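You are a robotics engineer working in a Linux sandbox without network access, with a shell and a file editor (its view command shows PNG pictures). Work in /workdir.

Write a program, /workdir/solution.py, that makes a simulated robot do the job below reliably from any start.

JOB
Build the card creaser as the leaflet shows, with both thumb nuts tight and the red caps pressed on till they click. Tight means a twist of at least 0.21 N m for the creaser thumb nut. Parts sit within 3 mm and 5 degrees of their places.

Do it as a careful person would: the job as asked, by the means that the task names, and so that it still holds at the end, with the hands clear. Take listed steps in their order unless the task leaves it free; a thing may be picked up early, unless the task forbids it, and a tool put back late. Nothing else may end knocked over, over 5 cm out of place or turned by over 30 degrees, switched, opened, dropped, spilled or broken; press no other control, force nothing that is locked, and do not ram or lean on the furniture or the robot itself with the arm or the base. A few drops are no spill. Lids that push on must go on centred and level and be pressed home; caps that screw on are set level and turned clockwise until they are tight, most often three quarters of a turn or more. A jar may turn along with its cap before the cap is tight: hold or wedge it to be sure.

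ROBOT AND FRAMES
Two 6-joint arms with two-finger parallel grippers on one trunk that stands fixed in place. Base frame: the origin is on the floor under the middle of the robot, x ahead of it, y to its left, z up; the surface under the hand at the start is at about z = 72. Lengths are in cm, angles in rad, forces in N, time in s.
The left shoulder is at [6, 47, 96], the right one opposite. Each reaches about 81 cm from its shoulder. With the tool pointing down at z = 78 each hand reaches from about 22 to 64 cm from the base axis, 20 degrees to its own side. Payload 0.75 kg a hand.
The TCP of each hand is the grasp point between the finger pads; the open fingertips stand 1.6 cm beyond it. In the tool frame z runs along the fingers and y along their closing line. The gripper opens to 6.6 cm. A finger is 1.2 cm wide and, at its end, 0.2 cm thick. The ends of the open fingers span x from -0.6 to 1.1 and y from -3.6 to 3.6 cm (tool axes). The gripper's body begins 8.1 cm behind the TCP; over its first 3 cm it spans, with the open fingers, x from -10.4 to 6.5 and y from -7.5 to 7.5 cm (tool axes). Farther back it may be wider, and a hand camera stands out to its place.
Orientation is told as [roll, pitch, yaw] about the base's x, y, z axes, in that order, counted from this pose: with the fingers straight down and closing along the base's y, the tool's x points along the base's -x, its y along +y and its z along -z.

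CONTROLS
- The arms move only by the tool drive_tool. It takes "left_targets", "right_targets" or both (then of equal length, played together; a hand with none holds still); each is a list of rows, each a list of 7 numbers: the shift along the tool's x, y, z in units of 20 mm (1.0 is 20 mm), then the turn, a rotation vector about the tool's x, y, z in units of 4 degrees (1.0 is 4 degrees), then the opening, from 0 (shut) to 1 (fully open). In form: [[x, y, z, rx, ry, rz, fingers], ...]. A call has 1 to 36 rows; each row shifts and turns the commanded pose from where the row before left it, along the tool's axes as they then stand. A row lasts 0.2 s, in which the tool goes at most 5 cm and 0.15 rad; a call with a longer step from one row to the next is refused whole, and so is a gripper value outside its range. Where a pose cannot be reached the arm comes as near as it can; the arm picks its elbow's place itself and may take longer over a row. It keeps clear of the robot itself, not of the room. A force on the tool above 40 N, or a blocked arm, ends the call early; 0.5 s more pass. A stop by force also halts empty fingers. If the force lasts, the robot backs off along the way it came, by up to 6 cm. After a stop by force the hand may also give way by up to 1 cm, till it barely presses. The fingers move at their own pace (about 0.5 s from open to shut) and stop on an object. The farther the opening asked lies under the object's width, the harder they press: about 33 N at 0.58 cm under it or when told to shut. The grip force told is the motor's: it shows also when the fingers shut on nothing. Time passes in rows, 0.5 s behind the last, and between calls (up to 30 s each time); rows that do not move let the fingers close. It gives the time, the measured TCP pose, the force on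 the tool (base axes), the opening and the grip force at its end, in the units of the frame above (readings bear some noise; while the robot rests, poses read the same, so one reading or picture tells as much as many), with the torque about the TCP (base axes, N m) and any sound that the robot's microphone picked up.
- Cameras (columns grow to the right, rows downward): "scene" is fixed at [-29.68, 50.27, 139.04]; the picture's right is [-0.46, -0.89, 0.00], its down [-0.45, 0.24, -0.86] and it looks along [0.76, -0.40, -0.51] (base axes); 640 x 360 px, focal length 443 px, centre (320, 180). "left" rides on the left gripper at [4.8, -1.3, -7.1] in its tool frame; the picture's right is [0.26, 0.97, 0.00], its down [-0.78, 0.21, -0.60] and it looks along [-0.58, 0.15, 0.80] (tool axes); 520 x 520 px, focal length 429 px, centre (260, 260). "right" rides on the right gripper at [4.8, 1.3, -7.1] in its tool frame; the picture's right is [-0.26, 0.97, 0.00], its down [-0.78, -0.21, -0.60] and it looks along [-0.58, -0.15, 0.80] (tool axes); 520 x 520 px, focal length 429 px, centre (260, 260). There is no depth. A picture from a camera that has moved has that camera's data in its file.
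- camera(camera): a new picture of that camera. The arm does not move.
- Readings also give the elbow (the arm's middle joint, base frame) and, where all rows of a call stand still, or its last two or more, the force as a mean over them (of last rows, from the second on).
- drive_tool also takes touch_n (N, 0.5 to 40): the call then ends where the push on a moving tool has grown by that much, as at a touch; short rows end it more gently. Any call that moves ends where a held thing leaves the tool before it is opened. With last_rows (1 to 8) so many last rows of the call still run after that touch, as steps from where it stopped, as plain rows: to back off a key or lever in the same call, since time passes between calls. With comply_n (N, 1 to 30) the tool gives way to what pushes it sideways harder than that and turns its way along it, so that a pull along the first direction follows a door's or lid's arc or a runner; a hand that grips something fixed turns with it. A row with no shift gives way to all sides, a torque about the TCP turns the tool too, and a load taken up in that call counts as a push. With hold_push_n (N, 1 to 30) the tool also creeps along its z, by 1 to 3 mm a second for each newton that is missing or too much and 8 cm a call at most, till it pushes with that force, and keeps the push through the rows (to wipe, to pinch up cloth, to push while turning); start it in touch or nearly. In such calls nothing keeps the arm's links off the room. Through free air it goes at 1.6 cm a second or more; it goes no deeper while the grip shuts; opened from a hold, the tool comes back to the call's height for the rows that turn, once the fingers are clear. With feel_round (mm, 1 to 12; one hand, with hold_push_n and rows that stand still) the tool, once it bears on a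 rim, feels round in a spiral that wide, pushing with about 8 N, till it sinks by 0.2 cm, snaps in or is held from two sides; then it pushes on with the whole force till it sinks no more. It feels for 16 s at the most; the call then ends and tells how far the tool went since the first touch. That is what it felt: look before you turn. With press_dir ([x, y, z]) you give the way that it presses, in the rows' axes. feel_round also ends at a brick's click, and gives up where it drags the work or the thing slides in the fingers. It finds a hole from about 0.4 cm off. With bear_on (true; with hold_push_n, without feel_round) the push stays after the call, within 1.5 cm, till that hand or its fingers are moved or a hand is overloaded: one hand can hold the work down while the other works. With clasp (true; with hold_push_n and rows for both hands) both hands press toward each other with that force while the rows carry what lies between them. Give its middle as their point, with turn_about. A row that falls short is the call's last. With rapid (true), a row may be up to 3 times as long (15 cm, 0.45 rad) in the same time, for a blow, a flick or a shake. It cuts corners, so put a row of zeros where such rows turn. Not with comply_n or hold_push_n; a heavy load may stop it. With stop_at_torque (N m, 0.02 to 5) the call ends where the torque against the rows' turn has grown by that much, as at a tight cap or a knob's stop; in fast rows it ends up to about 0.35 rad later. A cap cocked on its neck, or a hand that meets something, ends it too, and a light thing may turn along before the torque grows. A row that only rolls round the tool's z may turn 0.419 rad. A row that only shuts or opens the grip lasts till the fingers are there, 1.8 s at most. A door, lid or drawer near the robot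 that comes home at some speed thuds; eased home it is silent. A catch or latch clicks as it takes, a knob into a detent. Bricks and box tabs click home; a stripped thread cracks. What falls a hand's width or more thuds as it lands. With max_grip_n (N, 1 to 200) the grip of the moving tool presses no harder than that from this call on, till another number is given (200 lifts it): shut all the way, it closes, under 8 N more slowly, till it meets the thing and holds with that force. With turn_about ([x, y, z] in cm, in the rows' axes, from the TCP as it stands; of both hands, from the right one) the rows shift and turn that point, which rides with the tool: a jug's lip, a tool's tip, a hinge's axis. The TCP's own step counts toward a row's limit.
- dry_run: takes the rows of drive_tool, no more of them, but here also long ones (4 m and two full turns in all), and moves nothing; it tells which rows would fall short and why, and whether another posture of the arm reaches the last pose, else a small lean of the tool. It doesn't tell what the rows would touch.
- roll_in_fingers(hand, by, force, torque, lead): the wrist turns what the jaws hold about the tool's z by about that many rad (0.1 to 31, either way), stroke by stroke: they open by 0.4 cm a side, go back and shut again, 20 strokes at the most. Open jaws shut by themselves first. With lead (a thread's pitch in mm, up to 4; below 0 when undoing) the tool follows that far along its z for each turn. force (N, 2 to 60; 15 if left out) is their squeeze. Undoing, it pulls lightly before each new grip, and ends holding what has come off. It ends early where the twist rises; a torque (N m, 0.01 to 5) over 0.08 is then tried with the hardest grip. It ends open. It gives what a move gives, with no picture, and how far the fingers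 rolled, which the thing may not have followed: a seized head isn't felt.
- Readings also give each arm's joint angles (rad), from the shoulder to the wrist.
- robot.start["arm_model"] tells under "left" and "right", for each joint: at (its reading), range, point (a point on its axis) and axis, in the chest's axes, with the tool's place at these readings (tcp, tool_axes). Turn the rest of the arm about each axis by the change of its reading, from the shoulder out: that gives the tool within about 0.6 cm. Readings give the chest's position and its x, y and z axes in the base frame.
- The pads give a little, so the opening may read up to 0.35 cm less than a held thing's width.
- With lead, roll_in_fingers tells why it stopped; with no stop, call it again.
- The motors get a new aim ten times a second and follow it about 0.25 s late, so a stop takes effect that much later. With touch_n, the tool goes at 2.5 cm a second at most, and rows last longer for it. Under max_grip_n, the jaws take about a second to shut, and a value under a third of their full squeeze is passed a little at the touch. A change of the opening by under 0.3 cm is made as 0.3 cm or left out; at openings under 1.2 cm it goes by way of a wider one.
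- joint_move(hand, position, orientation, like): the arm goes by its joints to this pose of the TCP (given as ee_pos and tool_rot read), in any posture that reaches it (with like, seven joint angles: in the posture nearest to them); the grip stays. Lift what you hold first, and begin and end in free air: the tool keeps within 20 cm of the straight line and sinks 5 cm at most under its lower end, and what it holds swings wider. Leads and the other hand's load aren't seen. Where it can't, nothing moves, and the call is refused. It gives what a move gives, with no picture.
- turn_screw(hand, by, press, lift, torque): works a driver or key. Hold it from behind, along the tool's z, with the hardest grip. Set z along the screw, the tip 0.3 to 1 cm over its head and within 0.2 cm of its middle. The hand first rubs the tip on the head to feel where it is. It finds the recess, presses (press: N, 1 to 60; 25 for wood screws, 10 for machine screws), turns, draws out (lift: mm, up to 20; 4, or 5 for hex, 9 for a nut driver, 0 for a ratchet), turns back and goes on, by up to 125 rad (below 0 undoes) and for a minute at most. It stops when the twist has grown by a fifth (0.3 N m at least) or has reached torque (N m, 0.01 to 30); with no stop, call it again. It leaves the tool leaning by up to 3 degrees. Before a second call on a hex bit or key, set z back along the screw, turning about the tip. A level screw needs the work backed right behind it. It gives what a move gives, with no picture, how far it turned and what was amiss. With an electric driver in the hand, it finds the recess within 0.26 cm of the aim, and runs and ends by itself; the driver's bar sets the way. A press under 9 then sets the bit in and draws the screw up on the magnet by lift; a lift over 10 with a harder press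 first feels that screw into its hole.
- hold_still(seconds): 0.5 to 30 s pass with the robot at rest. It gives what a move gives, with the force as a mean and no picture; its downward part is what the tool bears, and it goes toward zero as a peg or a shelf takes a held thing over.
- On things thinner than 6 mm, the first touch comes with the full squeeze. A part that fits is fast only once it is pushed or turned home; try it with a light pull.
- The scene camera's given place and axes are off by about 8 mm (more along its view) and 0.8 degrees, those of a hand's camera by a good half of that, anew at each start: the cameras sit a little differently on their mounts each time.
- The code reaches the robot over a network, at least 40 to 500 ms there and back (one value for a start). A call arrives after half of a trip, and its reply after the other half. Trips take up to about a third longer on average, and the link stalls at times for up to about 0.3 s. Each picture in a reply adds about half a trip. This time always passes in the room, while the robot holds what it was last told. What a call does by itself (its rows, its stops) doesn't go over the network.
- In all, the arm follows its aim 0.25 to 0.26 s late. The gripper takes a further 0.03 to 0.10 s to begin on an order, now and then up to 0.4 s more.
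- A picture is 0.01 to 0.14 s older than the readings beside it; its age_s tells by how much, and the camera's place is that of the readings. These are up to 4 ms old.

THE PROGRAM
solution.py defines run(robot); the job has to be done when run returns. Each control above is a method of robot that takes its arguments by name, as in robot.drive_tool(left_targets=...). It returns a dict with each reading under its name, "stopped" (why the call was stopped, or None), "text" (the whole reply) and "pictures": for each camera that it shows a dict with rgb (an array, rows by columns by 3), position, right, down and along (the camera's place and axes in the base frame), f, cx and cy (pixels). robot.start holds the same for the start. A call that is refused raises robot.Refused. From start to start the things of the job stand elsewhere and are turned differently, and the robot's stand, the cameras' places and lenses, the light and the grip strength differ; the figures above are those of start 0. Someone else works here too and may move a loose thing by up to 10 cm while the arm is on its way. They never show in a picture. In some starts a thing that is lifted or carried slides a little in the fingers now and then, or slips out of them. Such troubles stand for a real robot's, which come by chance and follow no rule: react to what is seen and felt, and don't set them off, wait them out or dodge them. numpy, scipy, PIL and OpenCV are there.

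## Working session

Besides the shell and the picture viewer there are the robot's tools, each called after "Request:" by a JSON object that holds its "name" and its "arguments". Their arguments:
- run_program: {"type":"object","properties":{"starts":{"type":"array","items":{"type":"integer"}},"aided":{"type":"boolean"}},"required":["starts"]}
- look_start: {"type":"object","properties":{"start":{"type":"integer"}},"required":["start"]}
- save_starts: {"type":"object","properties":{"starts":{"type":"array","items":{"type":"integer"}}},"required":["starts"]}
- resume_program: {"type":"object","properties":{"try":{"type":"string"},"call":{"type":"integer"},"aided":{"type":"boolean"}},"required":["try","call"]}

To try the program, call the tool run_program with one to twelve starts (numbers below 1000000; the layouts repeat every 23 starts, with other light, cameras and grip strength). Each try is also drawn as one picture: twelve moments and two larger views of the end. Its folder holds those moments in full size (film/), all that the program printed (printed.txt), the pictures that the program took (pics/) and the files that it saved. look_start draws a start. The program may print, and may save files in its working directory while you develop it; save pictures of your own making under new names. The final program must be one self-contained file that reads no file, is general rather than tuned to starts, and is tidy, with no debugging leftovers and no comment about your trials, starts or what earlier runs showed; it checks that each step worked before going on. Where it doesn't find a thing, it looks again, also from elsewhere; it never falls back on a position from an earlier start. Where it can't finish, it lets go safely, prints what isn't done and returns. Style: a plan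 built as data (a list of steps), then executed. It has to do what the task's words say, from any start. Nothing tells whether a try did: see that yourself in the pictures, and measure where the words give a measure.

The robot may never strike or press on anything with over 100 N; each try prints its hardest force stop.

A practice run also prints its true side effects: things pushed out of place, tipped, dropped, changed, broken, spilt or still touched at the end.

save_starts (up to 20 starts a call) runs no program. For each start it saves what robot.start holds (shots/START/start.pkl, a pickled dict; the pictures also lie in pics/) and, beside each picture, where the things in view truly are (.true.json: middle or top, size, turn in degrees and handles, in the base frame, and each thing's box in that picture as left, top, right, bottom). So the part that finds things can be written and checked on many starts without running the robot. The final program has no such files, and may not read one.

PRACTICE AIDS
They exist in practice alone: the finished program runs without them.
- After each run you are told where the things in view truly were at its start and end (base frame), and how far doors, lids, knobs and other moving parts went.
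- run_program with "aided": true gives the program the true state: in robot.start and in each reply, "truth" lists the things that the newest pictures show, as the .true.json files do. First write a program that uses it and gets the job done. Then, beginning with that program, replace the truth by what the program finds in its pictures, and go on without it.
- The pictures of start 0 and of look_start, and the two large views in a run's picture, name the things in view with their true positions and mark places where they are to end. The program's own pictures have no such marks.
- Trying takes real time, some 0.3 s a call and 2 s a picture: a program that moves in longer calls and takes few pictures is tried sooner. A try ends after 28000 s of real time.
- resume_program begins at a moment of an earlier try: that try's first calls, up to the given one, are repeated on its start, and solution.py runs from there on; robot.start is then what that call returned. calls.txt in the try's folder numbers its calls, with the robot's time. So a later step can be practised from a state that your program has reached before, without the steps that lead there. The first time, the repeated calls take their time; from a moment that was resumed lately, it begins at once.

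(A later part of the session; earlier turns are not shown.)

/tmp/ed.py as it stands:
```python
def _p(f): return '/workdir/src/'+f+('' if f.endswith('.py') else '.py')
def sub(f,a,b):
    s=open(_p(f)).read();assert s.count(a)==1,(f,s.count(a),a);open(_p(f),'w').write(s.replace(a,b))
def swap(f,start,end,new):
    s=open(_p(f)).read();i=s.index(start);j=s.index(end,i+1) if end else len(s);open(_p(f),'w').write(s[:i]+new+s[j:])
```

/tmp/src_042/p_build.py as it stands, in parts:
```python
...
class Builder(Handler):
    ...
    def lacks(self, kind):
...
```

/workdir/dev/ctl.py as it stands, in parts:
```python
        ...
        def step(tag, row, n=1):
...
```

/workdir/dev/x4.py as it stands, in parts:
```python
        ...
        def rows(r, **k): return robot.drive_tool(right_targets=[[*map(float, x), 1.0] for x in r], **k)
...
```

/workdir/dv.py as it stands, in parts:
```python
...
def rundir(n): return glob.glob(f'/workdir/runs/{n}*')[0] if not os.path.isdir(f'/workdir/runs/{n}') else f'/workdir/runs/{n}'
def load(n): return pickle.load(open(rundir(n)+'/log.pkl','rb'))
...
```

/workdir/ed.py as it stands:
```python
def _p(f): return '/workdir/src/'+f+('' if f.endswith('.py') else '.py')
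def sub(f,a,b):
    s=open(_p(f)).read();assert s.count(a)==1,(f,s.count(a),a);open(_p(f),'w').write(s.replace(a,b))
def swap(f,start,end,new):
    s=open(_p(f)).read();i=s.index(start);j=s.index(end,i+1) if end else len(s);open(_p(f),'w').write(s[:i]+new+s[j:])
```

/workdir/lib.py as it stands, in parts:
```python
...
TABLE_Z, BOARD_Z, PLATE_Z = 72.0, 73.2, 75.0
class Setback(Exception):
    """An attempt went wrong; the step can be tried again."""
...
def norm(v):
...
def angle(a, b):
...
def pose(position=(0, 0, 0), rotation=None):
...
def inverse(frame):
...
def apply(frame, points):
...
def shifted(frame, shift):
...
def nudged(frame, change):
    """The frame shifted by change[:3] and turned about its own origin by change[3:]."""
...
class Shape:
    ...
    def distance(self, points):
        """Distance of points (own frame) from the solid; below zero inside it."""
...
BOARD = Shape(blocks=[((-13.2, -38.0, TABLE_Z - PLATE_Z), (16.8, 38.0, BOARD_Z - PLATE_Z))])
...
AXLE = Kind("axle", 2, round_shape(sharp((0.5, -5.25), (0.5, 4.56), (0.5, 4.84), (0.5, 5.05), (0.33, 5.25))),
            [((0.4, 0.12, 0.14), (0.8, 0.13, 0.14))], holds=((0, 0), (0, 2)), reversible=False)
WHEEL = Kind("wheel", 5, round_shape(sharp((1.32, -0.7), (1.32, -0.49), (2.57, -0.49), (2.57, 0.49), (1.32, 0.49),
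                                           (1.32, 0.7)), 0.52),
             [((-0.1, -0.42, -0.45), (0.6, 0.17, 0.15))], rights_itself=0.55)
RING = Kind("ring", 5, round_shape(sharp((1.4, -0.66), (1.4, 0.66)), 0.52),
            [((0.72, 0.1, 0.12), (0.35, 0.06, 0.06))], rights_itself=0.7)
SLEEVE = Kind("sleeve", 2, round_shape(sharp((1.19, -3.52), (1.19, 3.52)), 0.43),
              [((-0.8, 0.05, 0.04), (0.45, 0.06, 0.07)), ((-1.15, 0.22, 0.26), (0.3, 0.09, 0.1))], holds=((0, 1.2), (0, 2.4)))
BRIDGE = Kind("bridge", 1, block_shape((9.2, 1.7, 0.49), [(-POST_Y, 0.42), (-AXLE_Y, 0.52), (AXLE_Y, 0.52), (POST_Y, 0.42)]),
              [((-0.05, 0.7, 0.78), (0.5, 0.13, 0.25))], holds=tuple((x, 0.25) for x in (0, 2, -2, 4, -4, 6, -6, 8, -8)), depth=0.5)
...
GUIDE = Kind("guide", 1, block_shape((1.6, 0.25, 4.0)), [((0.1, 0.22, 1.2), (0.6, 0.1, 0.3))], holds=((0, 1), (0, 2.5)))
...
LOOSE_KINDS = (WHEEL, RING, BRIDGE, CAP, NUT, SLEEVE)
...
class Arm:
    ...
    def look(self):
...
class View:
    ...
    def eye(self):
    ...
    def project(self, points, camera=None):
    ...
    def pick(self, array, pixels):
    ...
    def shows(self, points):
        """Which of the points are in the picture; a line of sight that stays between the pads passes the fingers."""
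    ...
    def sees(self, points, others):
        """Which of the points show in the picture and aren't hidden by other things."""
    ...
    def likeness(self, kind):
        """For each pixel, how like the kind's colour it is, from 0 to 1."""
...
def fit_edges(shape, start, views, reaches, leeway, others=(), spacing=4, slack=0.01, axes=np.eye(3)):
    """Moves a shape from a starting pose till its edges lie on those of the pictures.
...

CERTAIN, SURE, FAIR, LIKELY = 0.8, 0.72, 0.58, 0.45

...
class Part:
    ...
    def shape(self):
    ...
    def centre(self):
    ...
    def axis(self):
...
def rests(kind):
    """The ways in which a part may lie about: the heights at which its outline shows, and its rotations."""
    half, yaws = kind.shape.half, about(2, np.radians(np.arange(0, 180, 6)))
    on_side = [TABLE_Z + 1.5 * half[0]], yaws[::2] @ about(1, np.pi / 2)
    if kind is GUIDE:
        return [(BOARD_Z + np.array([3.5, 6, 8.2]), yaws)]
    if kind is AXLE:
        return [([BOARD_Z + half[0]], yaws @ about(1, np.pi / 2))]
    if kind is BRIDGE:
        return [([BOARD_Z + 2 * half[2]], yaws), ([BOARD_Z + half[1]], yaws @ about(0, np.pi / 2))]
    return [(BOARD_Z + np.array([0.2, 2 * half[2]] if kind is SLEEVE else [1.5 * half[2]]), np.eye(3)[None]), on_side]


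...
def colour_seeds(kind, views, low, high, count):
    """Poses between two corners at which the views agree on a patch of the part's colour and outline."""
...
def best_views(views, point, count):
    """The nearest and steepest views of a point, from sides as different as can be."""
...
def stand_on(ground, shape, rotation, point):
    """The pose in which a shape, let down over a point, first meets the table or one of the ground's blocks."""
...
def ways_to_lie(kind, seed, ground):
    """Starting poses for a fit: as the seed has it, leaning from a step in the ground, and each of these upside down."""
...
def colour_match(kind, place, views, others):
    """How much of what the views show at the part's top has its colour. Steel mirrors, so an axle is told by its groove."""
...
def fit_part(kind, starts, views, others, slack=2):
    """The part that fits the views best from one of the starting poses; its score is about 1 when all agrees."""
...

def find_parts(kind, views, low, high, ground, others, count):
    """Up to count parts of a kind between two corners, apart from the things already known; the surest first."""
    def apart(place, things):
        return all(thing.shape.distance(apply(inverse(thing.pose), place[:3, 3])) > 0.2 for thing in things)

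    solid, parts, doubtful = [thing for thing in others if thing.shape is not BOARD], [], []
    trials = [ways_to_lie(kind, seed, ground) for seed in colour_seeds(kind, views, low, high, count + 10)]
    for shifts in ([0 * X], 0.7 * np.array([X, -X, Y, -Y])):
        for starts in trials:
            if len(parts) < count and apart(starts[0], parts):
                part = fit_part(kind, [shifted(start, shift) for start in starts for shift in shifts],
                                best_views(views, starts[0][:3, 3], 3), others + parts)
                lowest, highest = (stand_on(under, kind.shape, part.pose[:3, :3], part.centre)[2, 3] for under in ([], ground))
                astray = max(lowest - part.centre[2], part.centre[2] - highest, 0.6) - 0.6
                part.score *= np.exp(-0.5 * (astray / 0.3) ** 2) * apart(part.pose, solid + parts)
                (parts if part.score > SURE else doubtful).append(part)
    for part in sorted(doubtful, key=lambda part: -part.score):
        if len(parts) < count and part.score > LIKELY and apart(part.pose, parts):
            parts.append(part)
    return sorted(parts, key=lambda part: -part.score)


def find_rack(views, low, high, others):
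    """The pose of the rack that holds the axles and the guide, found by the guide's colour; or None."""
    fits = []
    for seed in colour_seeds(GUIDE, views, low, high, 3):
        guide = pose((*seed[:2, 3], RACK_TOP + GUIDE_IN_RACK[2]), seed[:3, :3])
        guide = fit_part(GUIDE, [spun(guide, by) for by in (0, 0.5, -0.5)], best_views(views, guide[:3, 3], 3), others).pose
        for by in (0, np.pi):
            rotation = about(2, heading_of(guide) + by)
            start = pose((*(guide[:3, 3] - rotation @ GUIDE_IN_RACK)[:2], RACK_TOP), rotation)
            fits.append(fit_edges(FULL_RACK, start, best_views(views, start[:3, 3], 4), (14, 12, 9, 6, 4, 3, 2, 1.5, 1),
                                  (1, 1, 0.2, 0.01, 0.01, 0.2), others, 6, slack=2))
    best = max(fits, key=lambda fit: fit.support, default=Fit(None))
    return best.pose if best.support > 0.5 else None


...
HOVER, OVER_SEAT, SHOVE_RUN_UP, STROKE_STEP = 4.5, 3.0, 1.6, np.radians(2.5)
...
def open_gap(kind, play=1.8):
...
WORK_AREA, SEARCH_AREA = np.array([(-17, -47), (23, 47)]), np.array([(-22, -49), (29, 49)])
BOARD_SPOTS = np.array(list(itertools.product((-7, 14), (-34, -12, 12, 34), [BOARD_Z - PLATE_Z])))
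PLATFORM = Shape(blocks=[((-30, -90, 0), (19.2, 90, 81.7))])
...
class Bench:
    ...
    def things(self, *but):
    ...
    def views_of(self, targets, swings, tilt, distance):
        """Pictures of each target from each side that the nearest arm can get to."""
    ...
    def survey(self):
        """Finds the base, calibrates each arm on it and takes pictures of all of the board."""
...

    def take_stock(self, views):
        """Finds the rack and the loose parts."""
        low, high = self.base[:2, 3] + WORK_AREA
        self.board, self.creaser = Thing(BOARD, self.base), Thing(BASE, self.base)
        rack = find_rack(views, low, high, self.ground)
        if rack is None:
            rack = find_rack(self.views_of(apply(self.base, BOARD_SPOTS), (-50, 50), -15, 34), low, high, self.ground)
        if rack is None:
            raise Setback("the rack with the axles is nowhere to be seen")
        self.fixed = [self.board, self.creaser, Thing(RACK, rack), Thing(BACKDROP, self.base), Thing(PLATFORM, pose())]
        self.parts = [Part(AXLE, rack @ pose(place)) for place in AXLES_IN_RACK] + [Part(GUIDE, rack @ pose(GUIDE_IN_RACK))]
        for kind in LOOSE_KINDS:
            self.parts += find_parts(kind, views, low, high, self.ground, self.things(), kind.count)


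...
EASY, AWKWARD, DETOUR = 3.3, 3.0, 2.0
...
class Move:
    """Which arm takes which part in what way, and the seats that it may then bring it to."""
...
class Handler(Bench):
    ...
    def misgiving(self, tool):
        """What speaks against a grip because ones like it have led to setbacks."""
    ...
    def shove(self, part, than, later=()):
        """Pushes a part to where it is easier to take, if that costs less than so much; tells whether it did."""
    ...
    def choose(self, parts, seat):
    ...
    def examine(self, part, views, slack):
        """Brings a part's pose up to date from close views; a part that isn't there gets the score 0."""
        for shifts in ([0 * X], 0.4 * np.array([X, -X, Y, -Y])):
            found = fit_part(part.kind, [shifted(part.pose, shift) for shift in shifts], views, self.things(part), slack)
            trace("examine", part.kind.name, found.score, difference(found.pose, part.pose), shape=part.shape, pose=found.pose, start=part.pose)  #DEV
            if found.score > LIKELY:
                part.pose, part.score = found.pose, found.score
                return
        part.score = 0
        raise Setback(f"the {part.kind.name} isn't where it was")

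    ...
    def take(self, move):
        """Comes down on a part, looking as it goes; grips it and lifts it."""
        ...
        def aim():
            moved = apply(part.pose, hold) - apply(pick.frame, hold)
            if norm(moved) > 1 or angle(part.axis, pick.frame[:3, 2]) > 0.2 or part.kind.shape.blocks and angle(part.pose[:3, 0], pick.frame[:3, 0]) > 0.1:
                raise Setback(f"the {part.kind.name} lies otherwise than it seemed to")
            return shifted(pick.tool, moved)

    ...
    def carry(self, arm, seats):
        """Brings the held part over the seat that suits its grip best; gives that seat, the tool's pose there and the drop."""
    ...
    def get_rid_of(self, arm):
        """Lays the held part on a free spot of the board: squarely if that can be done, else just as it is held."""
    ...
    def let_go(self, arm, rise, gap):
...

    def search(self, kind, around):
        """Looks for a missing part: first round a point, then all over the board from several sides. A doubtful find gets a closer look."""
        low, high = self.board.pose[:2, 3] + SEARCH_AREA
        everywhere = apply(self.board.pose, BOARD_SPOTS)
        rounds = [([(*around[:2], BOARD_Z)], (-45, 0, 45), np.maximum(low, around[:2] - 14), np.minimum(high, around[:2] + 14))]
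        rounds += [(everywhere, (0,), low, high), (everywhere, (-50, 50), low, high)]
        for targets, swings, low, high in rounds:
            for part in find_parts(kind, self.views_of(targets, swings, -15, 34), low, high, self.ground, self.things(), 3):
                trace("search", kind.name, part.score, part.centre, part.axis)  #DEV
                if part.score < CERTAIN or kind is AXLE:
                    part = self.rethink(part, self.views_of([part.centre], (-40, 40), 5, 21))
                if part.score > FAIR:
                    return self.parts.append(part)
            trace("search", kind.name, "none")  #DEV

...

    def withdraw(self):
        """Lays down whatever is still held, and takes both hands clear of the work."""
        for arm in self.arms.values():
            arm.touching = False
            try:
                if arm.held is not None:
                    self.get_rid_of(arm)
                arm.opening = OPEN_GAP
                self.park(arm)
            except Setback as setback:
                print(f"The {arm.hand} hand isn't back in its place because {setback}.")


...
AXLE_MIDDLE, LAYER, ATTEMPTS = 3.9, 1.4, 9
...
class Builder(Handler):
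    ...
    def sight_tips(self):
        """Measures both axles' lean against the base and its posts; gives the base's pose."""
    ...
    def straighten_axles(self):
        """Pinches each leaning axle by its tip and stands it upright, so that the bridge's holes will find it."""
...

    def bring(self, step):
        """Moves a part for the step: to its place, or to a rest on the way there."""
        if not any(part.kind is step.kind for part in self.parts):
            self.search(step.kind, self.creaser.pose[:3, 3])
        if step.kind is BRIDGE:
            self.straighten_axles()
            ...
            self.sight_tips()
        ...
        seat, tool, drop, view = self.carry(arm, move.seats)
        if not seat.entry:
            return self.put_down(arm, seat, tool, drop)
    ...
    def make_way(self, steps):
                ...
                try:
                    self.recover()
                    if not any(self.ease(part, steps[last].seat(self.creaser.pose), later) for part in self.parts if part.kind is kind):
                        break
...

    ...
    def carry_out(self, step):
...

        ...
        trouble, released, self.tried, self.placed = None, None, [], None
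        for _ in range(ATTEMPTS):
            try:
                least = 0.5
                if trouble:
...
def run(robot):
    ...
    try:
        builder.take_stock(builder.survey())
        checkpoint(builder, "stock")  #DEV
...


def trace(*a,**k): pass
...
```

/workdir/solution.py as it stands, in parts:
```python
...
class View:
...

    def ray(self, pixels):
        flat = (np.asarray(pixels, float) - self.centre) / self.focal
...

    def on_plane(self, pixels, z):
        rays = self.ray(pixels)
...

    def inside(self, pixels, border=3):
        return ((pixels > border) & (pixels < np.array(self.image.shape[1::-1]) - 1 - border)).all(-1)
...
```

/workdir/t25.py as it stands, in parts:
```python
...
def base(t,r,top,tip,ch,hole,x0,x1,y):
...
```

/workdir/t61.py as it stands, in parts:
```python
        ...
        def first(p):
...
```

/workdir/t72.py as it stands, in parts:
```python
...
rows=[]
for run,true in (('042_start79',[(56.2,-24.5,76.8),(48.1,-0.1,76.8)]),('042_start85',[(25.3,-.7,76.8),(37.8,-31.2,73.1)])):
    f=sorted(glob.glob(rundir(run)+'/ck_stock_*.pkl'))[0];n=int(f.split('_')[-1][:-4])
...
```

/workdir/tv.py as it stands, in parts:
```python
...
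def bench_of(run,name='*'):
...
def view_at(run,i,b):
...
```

View /workdir/v/a.png

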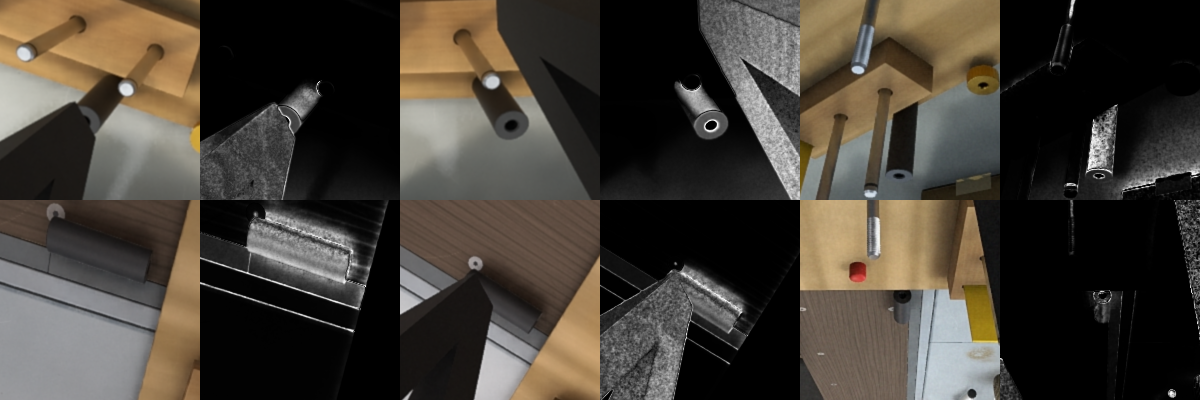

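```bash
cd /workdir && export OMP_NUM_THREADS=1 && cat > t73.py <<'EOF'
from t52 import *
lib.trace=lambda *a,**k:0
run='042_start85';b=bench_of(run,'stock');L,_=load(run);c=np.array((37.8,-31.2,73.1));rows=[]
b.parts=[p for p in b.parts if not(p.kind is SLEEVE and p.score<.8)]
for lo,hi in ((0,87),(103,130),(137,188)):
    V=[view_at(run,i,b) for i in range(lo,hi+1) if L[i][0]=='camera'][-24:]
    low,high=b.base[:2,3]+SEARCH_AREA;S=colour_seeds(SLEEVE,V,low,high,13)
    for k,s in enumerate(S):
        if norm(s[:2,3]-c[:2])<3:
            W=best_views(V,s[:3,3],3)
            for sh in (0*X,.7*X,-.7*X,.7*Y,-.7*Y):
                st=shifted(ways_to_lie(SLEEVE,s,b.ground)[0],sh)
                f=fit_edges(SLEEVE.shape,st,W,(12, 9, 6, 4, 3, 2, 1.5, 1),(1, 1, 0.3, 0.3, 0.3, 0.3),b.things(),slack=2)
                if s[2,2]<.5: print(hi,k,st[:3,3].round(1),st[:3,2].round(1),'->',f.pose[:3,3].round(1),f.pose[:3,2].round(1),round(f.support,2),round(f.hole,2),round(colour_match(SLEEVE,f.pose,W,b.things()),2))
    row=[]
    for v in best_views(V,c,3):
        p=v.project(c).astype(int);x,y=np.clip(p-100,0,320)
        row+=[v.image[y:y+200,x:x+200],np.repeat(v.likeness(SLEEVE)[y:y+200,x:x+200,None].astype(np.float32)*255,3,2)]
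        print(np.log(v.pick(v.image,v.project(c+Z))/v.arm.grey+.05)@np.array([[1 / 3, 1, 0], [1 / 3, -1, 1], [1 / 3, 0, -1]]))
    rows.append(np.hstack(row))
cv2.imwrite('v/a.png',np.vstack(rows[1:])[...,::-1].clip(0,255).astype(np.uint8))
EOF
python3 t73.py
```

```text
87 15 [ 37.3 -31.   73.2] [-0.1  1.   0. ] -> [ 37.9 -31.2  73. ] [ 0.  1. -0.] 0.7 0.59 0.4
87 15 [ 38.  -31.   73.2] [-0.1  1.   0. ] -> [ 37.9 -31.2  73. ] [ 0.  1. -0.] 0.71 0.61 0.41
87 15 [ 36.6 -31.   73.2] [-0.1  1.   0. ] -> [ 36.6 -31.3  73.1] [-0.2  1.  -0.1] 0.4 0.55 0.27
87 15 [ 37.3 -30.3  73.2] [-0.1  1.   0. ] -> [ 37.8 -29.6  73. ] [-0.   1.  -0.3] 0.43 0.16 0.39
87 15 [ 37.3 -31.7  73.2] [-0.1  1.   0. ] -> [ 37.9 -31.2  73. ] [ 0.  1. -0.] 0.71 0.58 0.4
[-0.438  0.08   0.074]
[-0.271  0.073  0.058]
[-0.17   0.129  0.075]
[-0.21   0.074  0.057]
188 20 [ 37.7 -31.   73.2] [0.3 1.  0. ] -> [ 38.  -31.2  73.3] [0.2 1.  0. ] 0.36 0.34 0.42
188 20 [ 38.4 -31.   73.2] [0.3 1.  0. ] -> [ 38.4 -31.5  73. ] [ 0.4  0.9 -0.1] 0.29 0.35 0.34
188 20 [ 37.  -31.   73.2] [0.3 1.  0. ] -> [ 36.9 -30.9  73.2] [0.3 0.9 0.1] 0.31 0.54 0.44
188 20 [ 37.7 -30.3  73.2] [0.3 1.  0. ] -> [ 38.2 -29.6  73.2] [ 0.2  1.  -0.2] 0.32 0.25 0.42
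188 20 [ 37.7 -31.7  73.2] [0.3 1.  0. ] -> [ 38.2 -31.3  73.2] [0.3 1.  0. ] 0.27 0.28 0.38
[-0.38   0.074  0.075]
[-0.287  0.099  0.086]
[-0.323  0.072  0.076]Traceback (most recent call last):
  File "/workdir/t73.py", line 21, in <module>
    cv2.imwrite('v/a.png',np.vstack(rows[1:])[...,::-1].clip(0,255).astype(np.uint8))
                          ~~~~~~~~~^^^^^^^^^^
    return _nx.concatenate(arrs, 0, dtype=dtype, casting=casting)
           ~~~~~~~~~~~~~~~^^^^^^^^^^^^^^^^^^^^^^^^^^^^^^^^^^^^^^^
ValueError: all the input array dimensions except for the concatenation axis must match exactly, but along dimension 1, the array at index 0 has size 400 and the array at index 1 has size 1200
```

View /workdir/v/a.png

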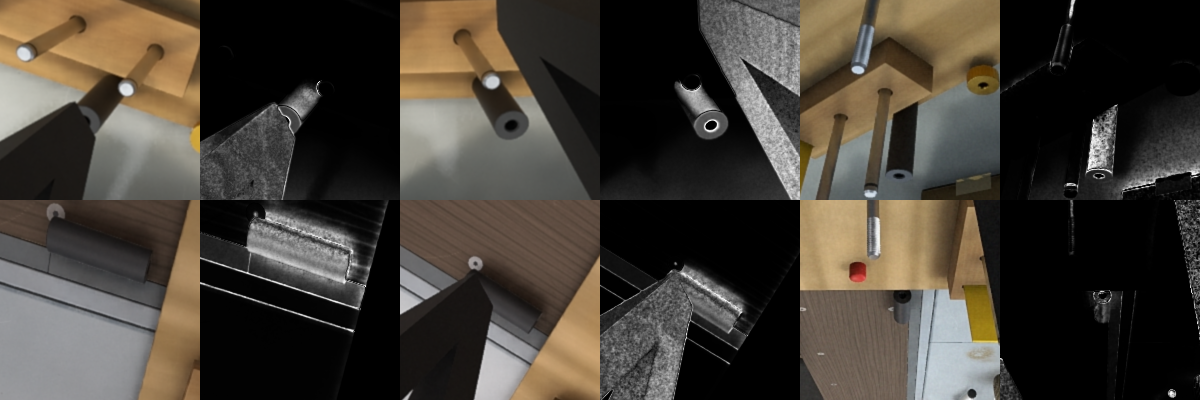

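```bash
cd /workdir && export OMP_NUM_THREADS=1 && cat > t74.py <<'EOF'
from t52 import *
lib.trace=lambda *a,**k:0
run='042_start79';b=bench_of(run,'stock');L,_=load(run);c=np.array((56.5,-24.6,76.7))
V=[view_at(run,i,b) for i in range(0,84) if L[i][0]=='camera'][-24:]
low,high=b.base[:2,3]+WORK_AREA
S=colour_seeds(SLEEVE,V,low,high,60);print([(k,s[:3,3].round(1).tolist()) for k,s in enumerate(S) if norm(s[:2,3]-c[:2])<3],len(S))
for z in (73.4,76.7,80.2):
  p=np.array([[*c[:2],z]]);print(z,[(round(float(v.pick(v.likeness(SLEEVE),v.project(p))[0]),2),int(v.sees(p,b.things(b.board))[0])) for v in V if v.shows(p)[0]])
import collections
D=collections.defaultdict(list)
for r in sorted(os.path.basename(r) for r in glob.glob('runs/04[12]_*')+glob.glob('runs/037_*')):
    for p in bench_of(r,'stock').parts: D[p.kind.name].append(p.score)
for k,v in D.items(): print(k,np.sort(v)[:6].round(2),round(np.mean(np.array(v)<.8),2))
EOF
python3 t74.py; grep -n "def hides" -B12 -A28 src/b_shapes.py
```

```text
[(16, [56.2, -24.4, 76.8]), (22, [58.6, -26.4, 73.8])] 41
73.4 [(0.0, 0), (0.07, 1), (0.26, 1), (0.02, 0), (0.11, 1), (0.0, 1), (0.0, 0), (0.0, 0), (0.0, 1)]
76.7 [(0.91, 1), (0.46, 1), (0.65, 1), (0.88, 1), (0.94, 1), (0.62, 1), (0.83, 1), (0.7, 1)]
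80.2 [(0.79, 1), (0.0, 1), (0.01, 1), (0.0, 1), (0.0, 1), (0.29, 1), (0.0, 1)]
axle [1. 1. 1. 1. 1. 1.] 0.0
guide [1. 1. 1. 1. 1. 1.] 0.0
wheel [0.72 0.76 0.76 0.76 0.78 0.78] 0.08
ring [0.66 0.7  0.71 0.72 0.74 0.75] 0.08
bridge [0.97 0.97 0.98 0.99 0.99 1.  ] 0.0
cap [0.67 0.73 0.74 0.75 0.8  0.8 ] 0.07
nut [0.6  0.72 0.75 0.75 0.76 0.76] 0.15
sleeve [0.59 0.65 0.66 0.71 0.72 0.73] 0.23
75-            for side in (1, -1) if abs(cosine) < 1 else ():
76-                a = np.arctan2(sight[1], sight[0]) + side * np.arccos(cosine)
77-                out = np.array([np.cos(a), np.sin(a), 0])
78-                found.append(segment(foot + r0 * out + z0 * Z, foot + r1 * out + z1 * Z, spacing))
79-        return found
80-
81-    def may_hide(self, points, eye):
82-        """A quick test: does the shape come near the lines of sight to the points at all?"""
83-        middle = points.mean(0)
84-        nearest = middle + np.clip(-middle @ (eye - middle) / norm(eye - middle) ** 2, 0, 1) * (eye - middle)
85-        return norm(nearest) < norm(self.half) + np.linalg.norm(points - middle, axis=1).max()
86-
87:    def hides(self, points, eye, skin=0.02):
88-        """Which of the points lie behind the shape as seen from the eye (own frame)."""
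89-        way = eye - points
90-        way = np.where(np.abs(way) < 1e-9, 1e-9, way)
91-        hidden = np.zeros(len(points), bool)
92-        for low, high in self.blocks:
93-            a, b = (np.add(low, skin) - points) / way, (np.subtract(high, skin) - points) / way
94-            hidden |= np.maximum(np.minimum(a, b).max(1), 0) < np.minimum(np.maximum(a, b).min(1), 1)
95-        flat = (way[:, :2] ** 2).sum(1)
96-        for x, y, r, z0, z1 in self.drums:
97-            off = points[:, :2] - (x, y)
98-            middle = -(off * way[:, :2]).sum(1) / flat
99-            half = np.sqrt(np.maximum(middle ** 2 - ((off ** 2).sum(1) - (r - skin) ** 2) / flat, 0))
100-            a, b = (z0 + skin - points[:, 2]) / way[:, 2], (z1 - skin - points[:, 2]) / way[:, 2]
101-            hidden |= (np.maximum(np.maximum(middle - half, np.minimum(a, b)), 0)
102-                       < np.minimum(np.minimum(middle + half, np.maximum(a, b)), 1))
103-        return hidden
104-
105-    def distance(self, points):
106-        """Distance of points (own frame) from the solid; below zero inside it."""
107-        gaps = [np.abs(points - np.add(low, high) / 2) - np.subtract(high, low) / 2 for low, high in self.blocks]
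108-        for x, y, profile in self.turned:
109-            z0, z1 = profile[0][1], profile[-1][1]
110-            gaps.append(np.stack([np.hypot(points[..., 0] - x, points[..., 1] - y) - max(p[0] for p in profile),
111-                                  np.abs(points[..., 2] - (z0 + z1) / 2) - (z1 - z0) / 2], -1))
112-        return np.min([np.linalg.norm(np.maximum(g, 0), axis=-1) + np.minimum(g.max(-1), 0) for g in gaps], 0)
113-
114-
115-def round_shape(profile, bore=0.0, ends=(0, -1)):
```

```bash
cd /workdir && export OMP_NUM_THREADS=1 && cat > t75.py <<'EOF'
from t52 import *
from multiprocessing import Pool
def one(run):
    f=sorted(glob.glob(rundir(run)+'/ck_stock_*.pkl'))[0];n=int(f.split('_')[-1][:-4])
    b=bench_of(run,'stock');L,_=load(run)
    V=[view_at(run,i,b) for i in [i for i in range(n+1) if L[i][0]=='camera'][2:][-24:]]
    T=[p.centre for p in b.parts if p.kind is SLEEVE and abs(p.axis[2])>.9]+[np.array((56.5,-24.6,76.7))]*(run[-2:]=='79')
    low,high=b.base[:2,3]+WORK_AREA;out=[]
    for levels in ((0.2,7.04),(1.2,3.5,6),(0.5,2.5,4.5,6.8)):
        lib.rests=lambda k:[(BOARD_Z+np.array(levels),np.eye(3)[None])]
        S=colour_seeds(SLEEVE,V,low,high,40)
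        out.append([min([(k,round(norm(s[:2,3]-c[:2]),1)) for k,s in enumerate(S) if norm(s[:2,3]-c[:2])<1.5]+[(99,0)]) for c in T])
    return out
if __name__=='__main__':
  with Pool(2) as p: R=p.map(one,sorted(os.path.basename(r) for r in glob.glob('runs/04[12]_*')))
  for k in range(3):
    A=np.array([x for r in R for x in r[k]]);print(sorted(A[:,0].astype(int).tolist())[-12:],np.sort(A[:,1])[-8:],A[:,1].mean())
EOF
time python3 t75.py
```

```text
[1, 1, 1, 1, 1, 1, 2, 2, 3, 4, 6, 16] [0.4 0.4 0.4 0.5 0.5 0.5 0.6 0.7] 0.28
[1, 1, 1, 1, 1, 2, 2, 2, 2, 2, 3, 4] [0.5 0.5 0.5 0.5 0.6 0.6 0.7 0.8] 0.3175
[1, 1, 1, 1, 1, 1, 1, 2, 2, 2, 4, 4] [0.5 0.5 0.6 0.6 0.6 0.7 0.7 0.9] 0.32999999999999996
real	0m57.948s
user	1m42.245s
sys	0m2.998s
```

```bash
cd /workdir && export OMP_NUM_THREADS=1 && cat > /tmp/e77.py <<'EOF'
from ed import *
sub('h_find','np.array([0.2, 2 * half[2]] if kind is SLEEVE else','np.array([1.2, 3.5, 6] if kind is SLEEVE else')
sub('h_find','CERTAIN, SURE, FAIR, LIKELY = 0.8, 0.72, 0.58, 0.45','CERTAIN, FAIR, LIKELY = 0.8, 0.58, 0.45')
swap('h_find','def find_parts(','def find_rack(','''def find_parts(kind, views, low, high, ground, others, count):
    """Likely parts of a kind between two corners, apart from the things already known; the surest first.

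    The search ends once count of them are certain; failing that, it gives some more to choose from.
    """
    def apart(place, things):
        return all(thing.shape.distance(apply(inverse(thing.pose), place[:3, 3])) > 0.2 for thing in things)

    solid, parts, doubtful = [thing for thing in others if thing.shape is not BOARD], [], []
    trials = [ways_to_lie(kind, seed, ground) for seed in colour_seeds(kind, views, low, high, count + 12)]
    steps = np.diag([0.7, 0.7, 0, 0, 0, 0.25])[[0, 1, 5]]
    for changes in ([np.zeros(6)], [*steps, *-steps]):
        for starts in trials:
            if len(parts) < count and apart(starts[0], parts):
                part = fit_part(kind, [nudged(start, change) for start in starts for change in changes],
                                best_views(views, starts[0][:3, 3], 3), others + parts)
                lowest, highest = (stand_on(under, kind.shape, part.pose[:3, :3], part.centre)[2, 3] for under in ([], ground))
                astray = max(lowest - part.centre[2], part.centre[2] - highest, 0.6) - 0.6
                part.score *= np.exp(-0.5 * (astray / 0.3) ** 2) * apart(part.pose, solid + parts)
                (parts if part.score > CERTAIN else doubtful).append(part)
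    for part in sorted(doubtful, key=lambda part: -part.score):
        if len(parts) < count + 3 and part.score > LIKELY and apart(part.pose, parts):
            parts.append(part)
    return sorted(parts, key=lambda part: -part.score)


''')
sub('m_bench','(-34, -12, 12, 34)','(-37, -13, 13, 37)')
sub('m_bench','''    def take_stock(self, views):
        """Finds the rack and the loose parts."""
''','''    def furnish(self, views):
        """Sets up what stands fixed, with the rack and the parts in it."""
''')
sub('m_bench','''        for kind in LOOSE_KINDS:
            self.parts += find_parts(kind, views, low, high, self.ground, self.things(), kind.count)
''','')
swap('n_handle','    def search(','    def withdraw(','''    def adopt(self, finds, count):
        """Adds the first so many finds that are certain, or stand a closer look, to the known parts; tells how many are lacking."""
        for part in finds:
            trace("search", part.kind.name, part.score, part.centre, part.axis) if count and part.score < CERTAIN else 0  #DEV
            if count and (part.score < CERTAIN or part.kind is AXLE):
                part = self.rethink(part, self.views_of([part.centre], (-40, 40), 5, 21) or [self.busy_arm.look()])
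            if count and part.score > LIKELY:
                self.parts.append(part)
                count -= 1
        return count

    def take_stock(self):
        """Surveys the board and finds all parts."""
        views, finds = self.survey(), {}
        self.furnish(views)
        for kind in LOOSE_KINDS:
            finds[kind] = find_parts(kind, views, *self.base[:2, 3] + WORK_AREA, self.ground, self.things(), kind.count)
            self.parts += finds[kind][:kind.count]
        for kind in LOOSE_KINDS:
            self.parts = [part for part in self.parts if part.kind is not kind]
            for _ in range(self.adopt(finds[kind], kind.count)):
                self.search(kind)

    def search(self, kind, around=None):
        """Looks for a missing part: first round the point where it was, then all over the board from several sides."""
        low, high = self.board.pose[:2, 3] + SEARCH_AREA
        rounds = [(apply(self.board.pose, BOARD_SPOTS), swings, low, high) for swings in ((0,), (-50, 50))]
        if around is not None:
            rounds.insert(0, ([(*around[:2], BOARD_Z)], (-45, 0, 45), np.maximum(low, around[:2] - 14), np.minimum(high, around[:2] + 14)))
        for targets, swings, low, high in rounds:
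            finds = find_parts(kind, self.views_of(targets, swings, -15, 34), low, high, self.ground, self.things(), 1)
            trace("search", kind.name, [(round(float(p.score), 2), p.centre.round(1).tolist()) for p in finds])  #DEV
            if not self.adopt(finds, 1):
                return

    def recover(self, keep_hold=False):
        """After a setback: puts down what is still held, and finds what isn't where it was."""
        for arm in self.arms.values():
            arm.touching = False
            if arm.held is not None and not keep_hold:
                self.get_rid_of(arm)
        for part in [part for part in self.parts if part.score == 0]:
            self.parts.remove(part)
            self.search(part.kind, part.centre)

''')
sub('n_handle',' or [self.busy_arm.look()])',')')
sub('n_handle','''        part.score = 0
        self.let_go(arm, HOVER, open_gap(part.kind))''','''        part.score *= abs(part.axis[2]) > 0.99
        self.let_go(arm, HOVER, open_gap(part.kind))''')
sub('n_handle','''            if norm(moved) > 1 or angle(part.axis, pick.frame[:3, 2]) > 0.2 or part.kind.shape.blocks and angle(part.pose[:3, 0], pick.frame[:3, 0]) > 0.1:
''','''            turned = part.shape.blocks and angle(part.pose[:3, 0], pick.frame[:3, 0]) > 0.1
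            if norm(moved) > 1 or angle(part.axis, pick.frame[:3, 2]) > 0.2 or turned:
''')
swap('p_build','    def bring(','''        if not seat.entry:''','''    def fetch(self, step):
        """Takes a part for the step and gives that move; or, where all lie too awkwardly, shoves one and gives None."""
        if not any(part.kind is step.kind for part in self.parts):
            self.search(step.kind)
        if step.kind is BRIDGE:
            self.straighten_axles()
        elif step.kind in (WHEEL, RING) and self.tried:
            self.sight_tips()
        parts = [part for part in self.parts if part.kind is step.kind]
        move = self.choose(parts, step.seat(self.creaser.pose))
        trace("==", step.name, move.cost, move.arm and move.arm.hand, move.pick and np.degrees(angle(move.pick.tool[:3, 2], -Z)), len(move.seats or ()))  #DEV
        hardship = move.pick.cost + self.misgiving(move.pick.tool) if np.isfinite(move.cost) else np.inf
        if hardship > 2 * AWKWARD and any(self.shove(part, hardship - 1) for part in parts):
            return None
        if not np.isfinite(move.cost):
            raise Setback(f"no {step.kind.name} was found that the arms can bring to its place")
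        self.take(move)
        return move

    def bring(self, step):
        """Moves a part for the step, be it in a hand already or not: to its place, or to a rest on the way there."""
        held = [Move(0, arm, arm.held, None, [step.seat(self.creaser.pose)]) for arm in self.arms.values() if arm.held is not None]
        move = held[0] if held else self.fetch(step)
        if move is None:
            return
        arm, part = move.arm, move.part
        seat, tool, drop, view = self.carry(arm, move.seats)
''')
sub('p_build','''        for _ in range(ATTEMPTS):
            try:
                least = 0.5''','''        for attempt in range(ATTEMPTS):
            try:
                least = 0.5''')
sub('p_build','''                    self.recover()
                    if released''','''                    self.recover(keep_hold=step.kind in (AXLE, GUIDE) and attempt % 4 > 0)
                    if released''')
sub('p_build','builder.take_stock(builder.survey())','builder.take_stock()')
EOF
cd /tmp && python3 e77.py && cd /workdir && python3 build.py && cat > t70.py <<'EOF'
"""find_parts on recorded survey views vs. the checkpoint's parts"""
from t52 import *
from multiprocessing import Pool
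import time
def one(run):
    lib.trace=lambda *a,**k:0
    f=sorted(glob.glob(rundir(run)+'/ck_stock_*.pkl'))[0];n=int(f.split('_')[-1][:-4])
    b=bench_of(run,'stock');old=list(b.parts);L,_=load(run)
    calls=[i for i in range(n+1) if L[i][0]=='camera'][2:][-24:]
    V=[view_at(run,i,b) for i in calls];b.parts=[];t=time.time();out=[];D=[]
    b.survey=lambda:V;b.views_of=lambda *a:[]
    def rethink(p,v):
        D.append((p.kind.name,round(float(p.score),2),any(norm(q.centre-p.centre)<.6 for q in old)));return p
    b.rethink=rethink;b.take_stock()
    for p in old:
        q=min([q for q in b.parts if q.kind is p.kind],key=lambda q:norm(q.centre-p.centre),default=None)
        if q is None or norm(q.centre-p.centre)>.4 or abs(q.axis@p.axis)<.95: out.append((p.kind.name,p.centre.round(1).tolist(),round(p.score,2),q and (q.centre.round(1).tolist(),round(q.score,2))))
    return run[-2:],len(old),len(b.parts),round(time.time()-t),out,D
if __name__=='__main__':
  with Pool(2) as p:
    for r in p.imap(one,sys.argv[1:]): print(*r,flush=True)
EOF
time python3 t70.py 042_start79 042_start85 042_start70 042_start77 042_start80 041_start64
```

```text
79 19 20 8 [] []
85 20 20 41 [] [('ring', 0.66, True), ('nut', 0.76, True), ('sleeve', 0.77, True)]
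70 20 20 21 [] [('nut', 0.76, True), ('sleeve', 0.75, True)]
77 20 20 32 [] [('ring', 0.76, True), ('ring', 0.76, True), ('sleeve', 0.77, True)]
80 20 20 27 [] [('nut', 0.78, True)]
64 20 20 32 [] [('ring', 0.71, True), ('nut', 0.62, True)]
real	1m42.400s
user	2m51.502s
sys	0m1.597s
```

```bash
cd /workdir && export OMP_NUM_THREADS=1 && cat > chk.py <<'EOF'
"""undefined globals, unknown self attributes, unused top-level names"""
import ast,builtins,sys,re
src=open(sys.argv[1]).read();tree=ast.parse(src);g={};exec(compile(src,'s','exec'),sys.modules.setdefault('m',type(sys)('m')).__dict__);g=sys.modules['m'].__dict__
import dis,types
def walk(c):
    yield c
    for k in c.co_consts:
        if isinstance(k,types.CodeType): yield from walk(k)
used=set();attrs=set();stores=set()
for c in walk(compile(src,'s','exec')):
    for i in dis.get_instructions(c):
        if i.opname in('LOAD_GLOBAL','LOAD_NAME'):
            used.add(i.argval)
            if i.opname=='LOAD_GLOBAL' and i.argval not in g and not hasattr(builtins,i.argval): print('undefined',i.argval,c.co_name)
for n in ast.walk(tree):
    if isinstance(n,ast.Attribute):
        (stores if isinstance(n.ctx,ast.Store) else attrs).add(n.attr)
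        if isinstance(n.ctx,ast.Load) and isinstance(n.value,ast.Name) and n.value.id in('self','builder','arm'): used.add('.'+n.attr)
defs={n.name for n in ast.walk(tree) if isinstance(n,ast.FunctionDef)}|{t.id for n in ast.walk(tree) if isinstance(n,ast.ClassDef) for s in n.body for t in ast.walk(s) if isinstance(t,ast.Name) and isinstance(t.ctx,ast.Store)}
print('unknown attrs',[u for u in used if u[0]=='.' and u[1:] not in defs|stores])
print('unused',[n for n in g if n not in used and not n.startswith('__')],[d for d in {n.name for n in ast.walk(tree) if isinstance(n,ast.FunctionDef)}|stores if d not in attrs and d not in used and not d.startswith('__')])
EOF
python3 build.py final && python3 chk.py solution.py; sed -n '/def sight_tip(/,/def clear_sight/p;/def carry_out/,/^def leaflet/p' src/p_build.py | grep -v DEV; python3 - <<'EOF'
from t52 import *
lib.trace=lambda *a,**k:print(a)
run='041_start60';b=bench_of(run,'14');v=view_at(run,713,b);b.look_at=lambda *a:v
print(b.sight_tips()[:3,3],b.leans,b.lacks(RING),b.lacks(BRIDGE),b.lacks(AXLE))
EOF
```

```text
unknown attrs []
unused ['run'] ['on_plane', 'run', 'residuals', 'unpack', 'aim', 'worth', 'apart', 'press_home', 'force', 'bodies', 'tighten']
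    def sight_tip(self, side, view, base):
        """Measures an axle's lean: near the last known one or, failing that, anywhere within its play."""
        upright, best = base @ pose((0, side * AXLE_Y, AXLE_TOP - 1)), 0.62
        for starts in ([self.leans[side]], [0 * X, *circle(0, 0.4, 0.3)[0], *circle(0, 0.8, 0.4)[0]]):
            for start in starts if best < 0.85 else ():
                fit = fit_edges(PEG.shape, upright @ pose(start), [view], (12, 8) + FINE, (0.3, 0.3, 0.01, 0.02, 0.02, 0.02),
                                [Thing(BASE, base)], spacing=3)
                lean = apply(inverse(upright), fit.pose[:3, 3]) * (1, 1, 0)
                worth = fit.support + 0.4 * groove_match(PEG, fit.pose, [view])
                if worth > best and fit.support > 0.45 and fit.count > 20 and norm(lean) < 1.3:
                    best, self.leans[side] = worth, lean

    def sight_tips(self):
        """Measures both axles' lean against the base and its posts; gives the base's pose."""
        middle = apply(self.creaser.pose, (AXLE_TOP - 2) * Z)
        view = self.look_at(self.nearest_arm(middle), middle, 0, -10, 24)
        base = self.sight_creaser(view).pose
        for side in self.leans:
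            self.sight_tip(side, view, base)
        self.remodel()
        return base

    def straighten_axles(self):
        """Pinches each leaning axle by its tip and stands it upright, so that the bridge's holes will find it."""
        errors = {1: 0 * X, -1: 0 * X}
        for _ in range(6):
            base = self.sight_tips()
            side = max(self.leans, key=lambda side: norm(self.leans[side]))
            if norm(self.leans[side]) < 0.12:
                return
            place = base @ pose((0, side * AXLE_Y, AXLE_TOP - 1) + self.leans[side])
            picks = [(pick, arm) for arm in self.arms.values() for pick in pick_options(arm.links, PEG, place, self.things(), False)]
            if not picks:
                return
            pick, arm = min(picks, key=lambda option: option[0].cost)
            arm.opening = pick.gap
            self.travel(arm, arm.links.joints(shifted(pick.tool, HOVER * pick.back)), 2.0)
            arm.glide(pick.tool)
            arm.settle(pick.tool, 0.1, 0.2)
            arm.set_fingers(0)
            errors[side] = errors[side] + (0.7 * self.leans[side] if errors[side].any() else 1e-6)
            arm.settle(shifted(pick.tool, -base[:3, :3] @ (self.leans[side] + errors[side])), 0.04, 0.3)
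            arm.set_fingers(pick.gap)
            arm.glide(shifted(arm.tool, HOVER * pick.back))
            self.leans[side] = 0 * X

    def clear_sight(self, arm, view):
    def carry_out(self, step):
        """Does a step, going back over it after each setback.

        A part that was let go at its place, and was then seen neither there nor elsewhere, is looked for there once more.
        """
        trouble, released, self.tried, self.placed = None, None, [], None
        for attempt in range(ATTEMPTS):
            try:
                least = 0.5
                if trouble:
                    self.locate_creaser()
                if self.placed is None:
                    self.recover(keep_hold=step.kind in (AXLE, GUIDE) and attempt % 4 > 0)
                    if released and self.lacks(step.kind):
                        self.placed, released, least = released, None, 0.38
                        self.parts.append(self.placed)
                    else:
                        self.bring(step)
                        released = self.placed
                if self.placed is not None:
                    self.confirm(step, least)
                    if step.fasten:
                        getattr(self, step.fasten)(step)
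                        self.confirm(replace(step, proud=0), least)
                    self.parts.remove(self.placed)
                    self.fitted.append(step)
                    return self.remodel()
                trouble = None
            except Setback as setback:
                trouble = setback
        raise trouble or Setback(f"the {step.kind.name} took too many moves")


def leaflet():
('creaser', np.float64(0.7953487870131312), 302, array([-0.017,  0.   ,  0.003, -0.001, -0.001, -0.003]))
('tip', 1, np.float64(0.5791538343744871), 77, np.float64(0.8159813270884153), array([-0.019,  0.096]))
('tip', -1, np.float64(0.5829045730505599), 84, np.float64(0.7039809184942855), array([-0.01 ,  0.004]))
[36.042 -3.23  75.003] {1: array([-0.019,  0.096, -0.   ]), -1: array([-0.01 ,  0.004,  0.   ])} False False False
```

```bash
cd /workdir && python3 - <<'EOF'
from ed import *
swap('f_view','    def on_plane(','    def inside(','')
EOF
grep -n "\.ray(\|bodies" src/*.py | cut -c1-140; python3 build.py final && python3 chk.py solution.py && python3 build.py dev x5 && rm -rf /tmp/src_043 && cp -r src /tmp/src_043
```

```text
src/b_shapes.py:33:        bodies = [np.vstack([circle(np.array([x, y, z]), r, r / 4)[0] for r, z, _ in profile])
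src/b_shapes.py:35:        bodies += [np.array(list(itertools.product(*zip(low, high)))) for low, high in self.blocks]
src/b_shapes.py:36:        self.bodies, self.corners = bodies, np.vstack(bodies)
unknown attrs []
unused ['run'] ['ray', 'unpack', 'force', 'apart', 'run', 'tighten', 'aim', 'bodies', 'worth', 'residuals', 'press_home']
```

```bash
cd /workdir && python3 - <<'EOF'
from ed import *
swap('f_view','    def ray(','    def inside(','')
sub('b_shapes','self.bodies, self.corners = bodies, np.vstack(bodies)','self.corners = np.vstack(bodies)')
EOF
python3 build.py final && python3 chk.py solution.py && python3 build.py dev x5 && rm -rf /tmp/src_043 && cp -r src /tmp/src_043
```

```text
unknown attrs []
unused ['run'] ['residuals', 'apart', 'unpack', 'worth', 'press_home', 'tighten', 'force', 'run', 'aim']
```

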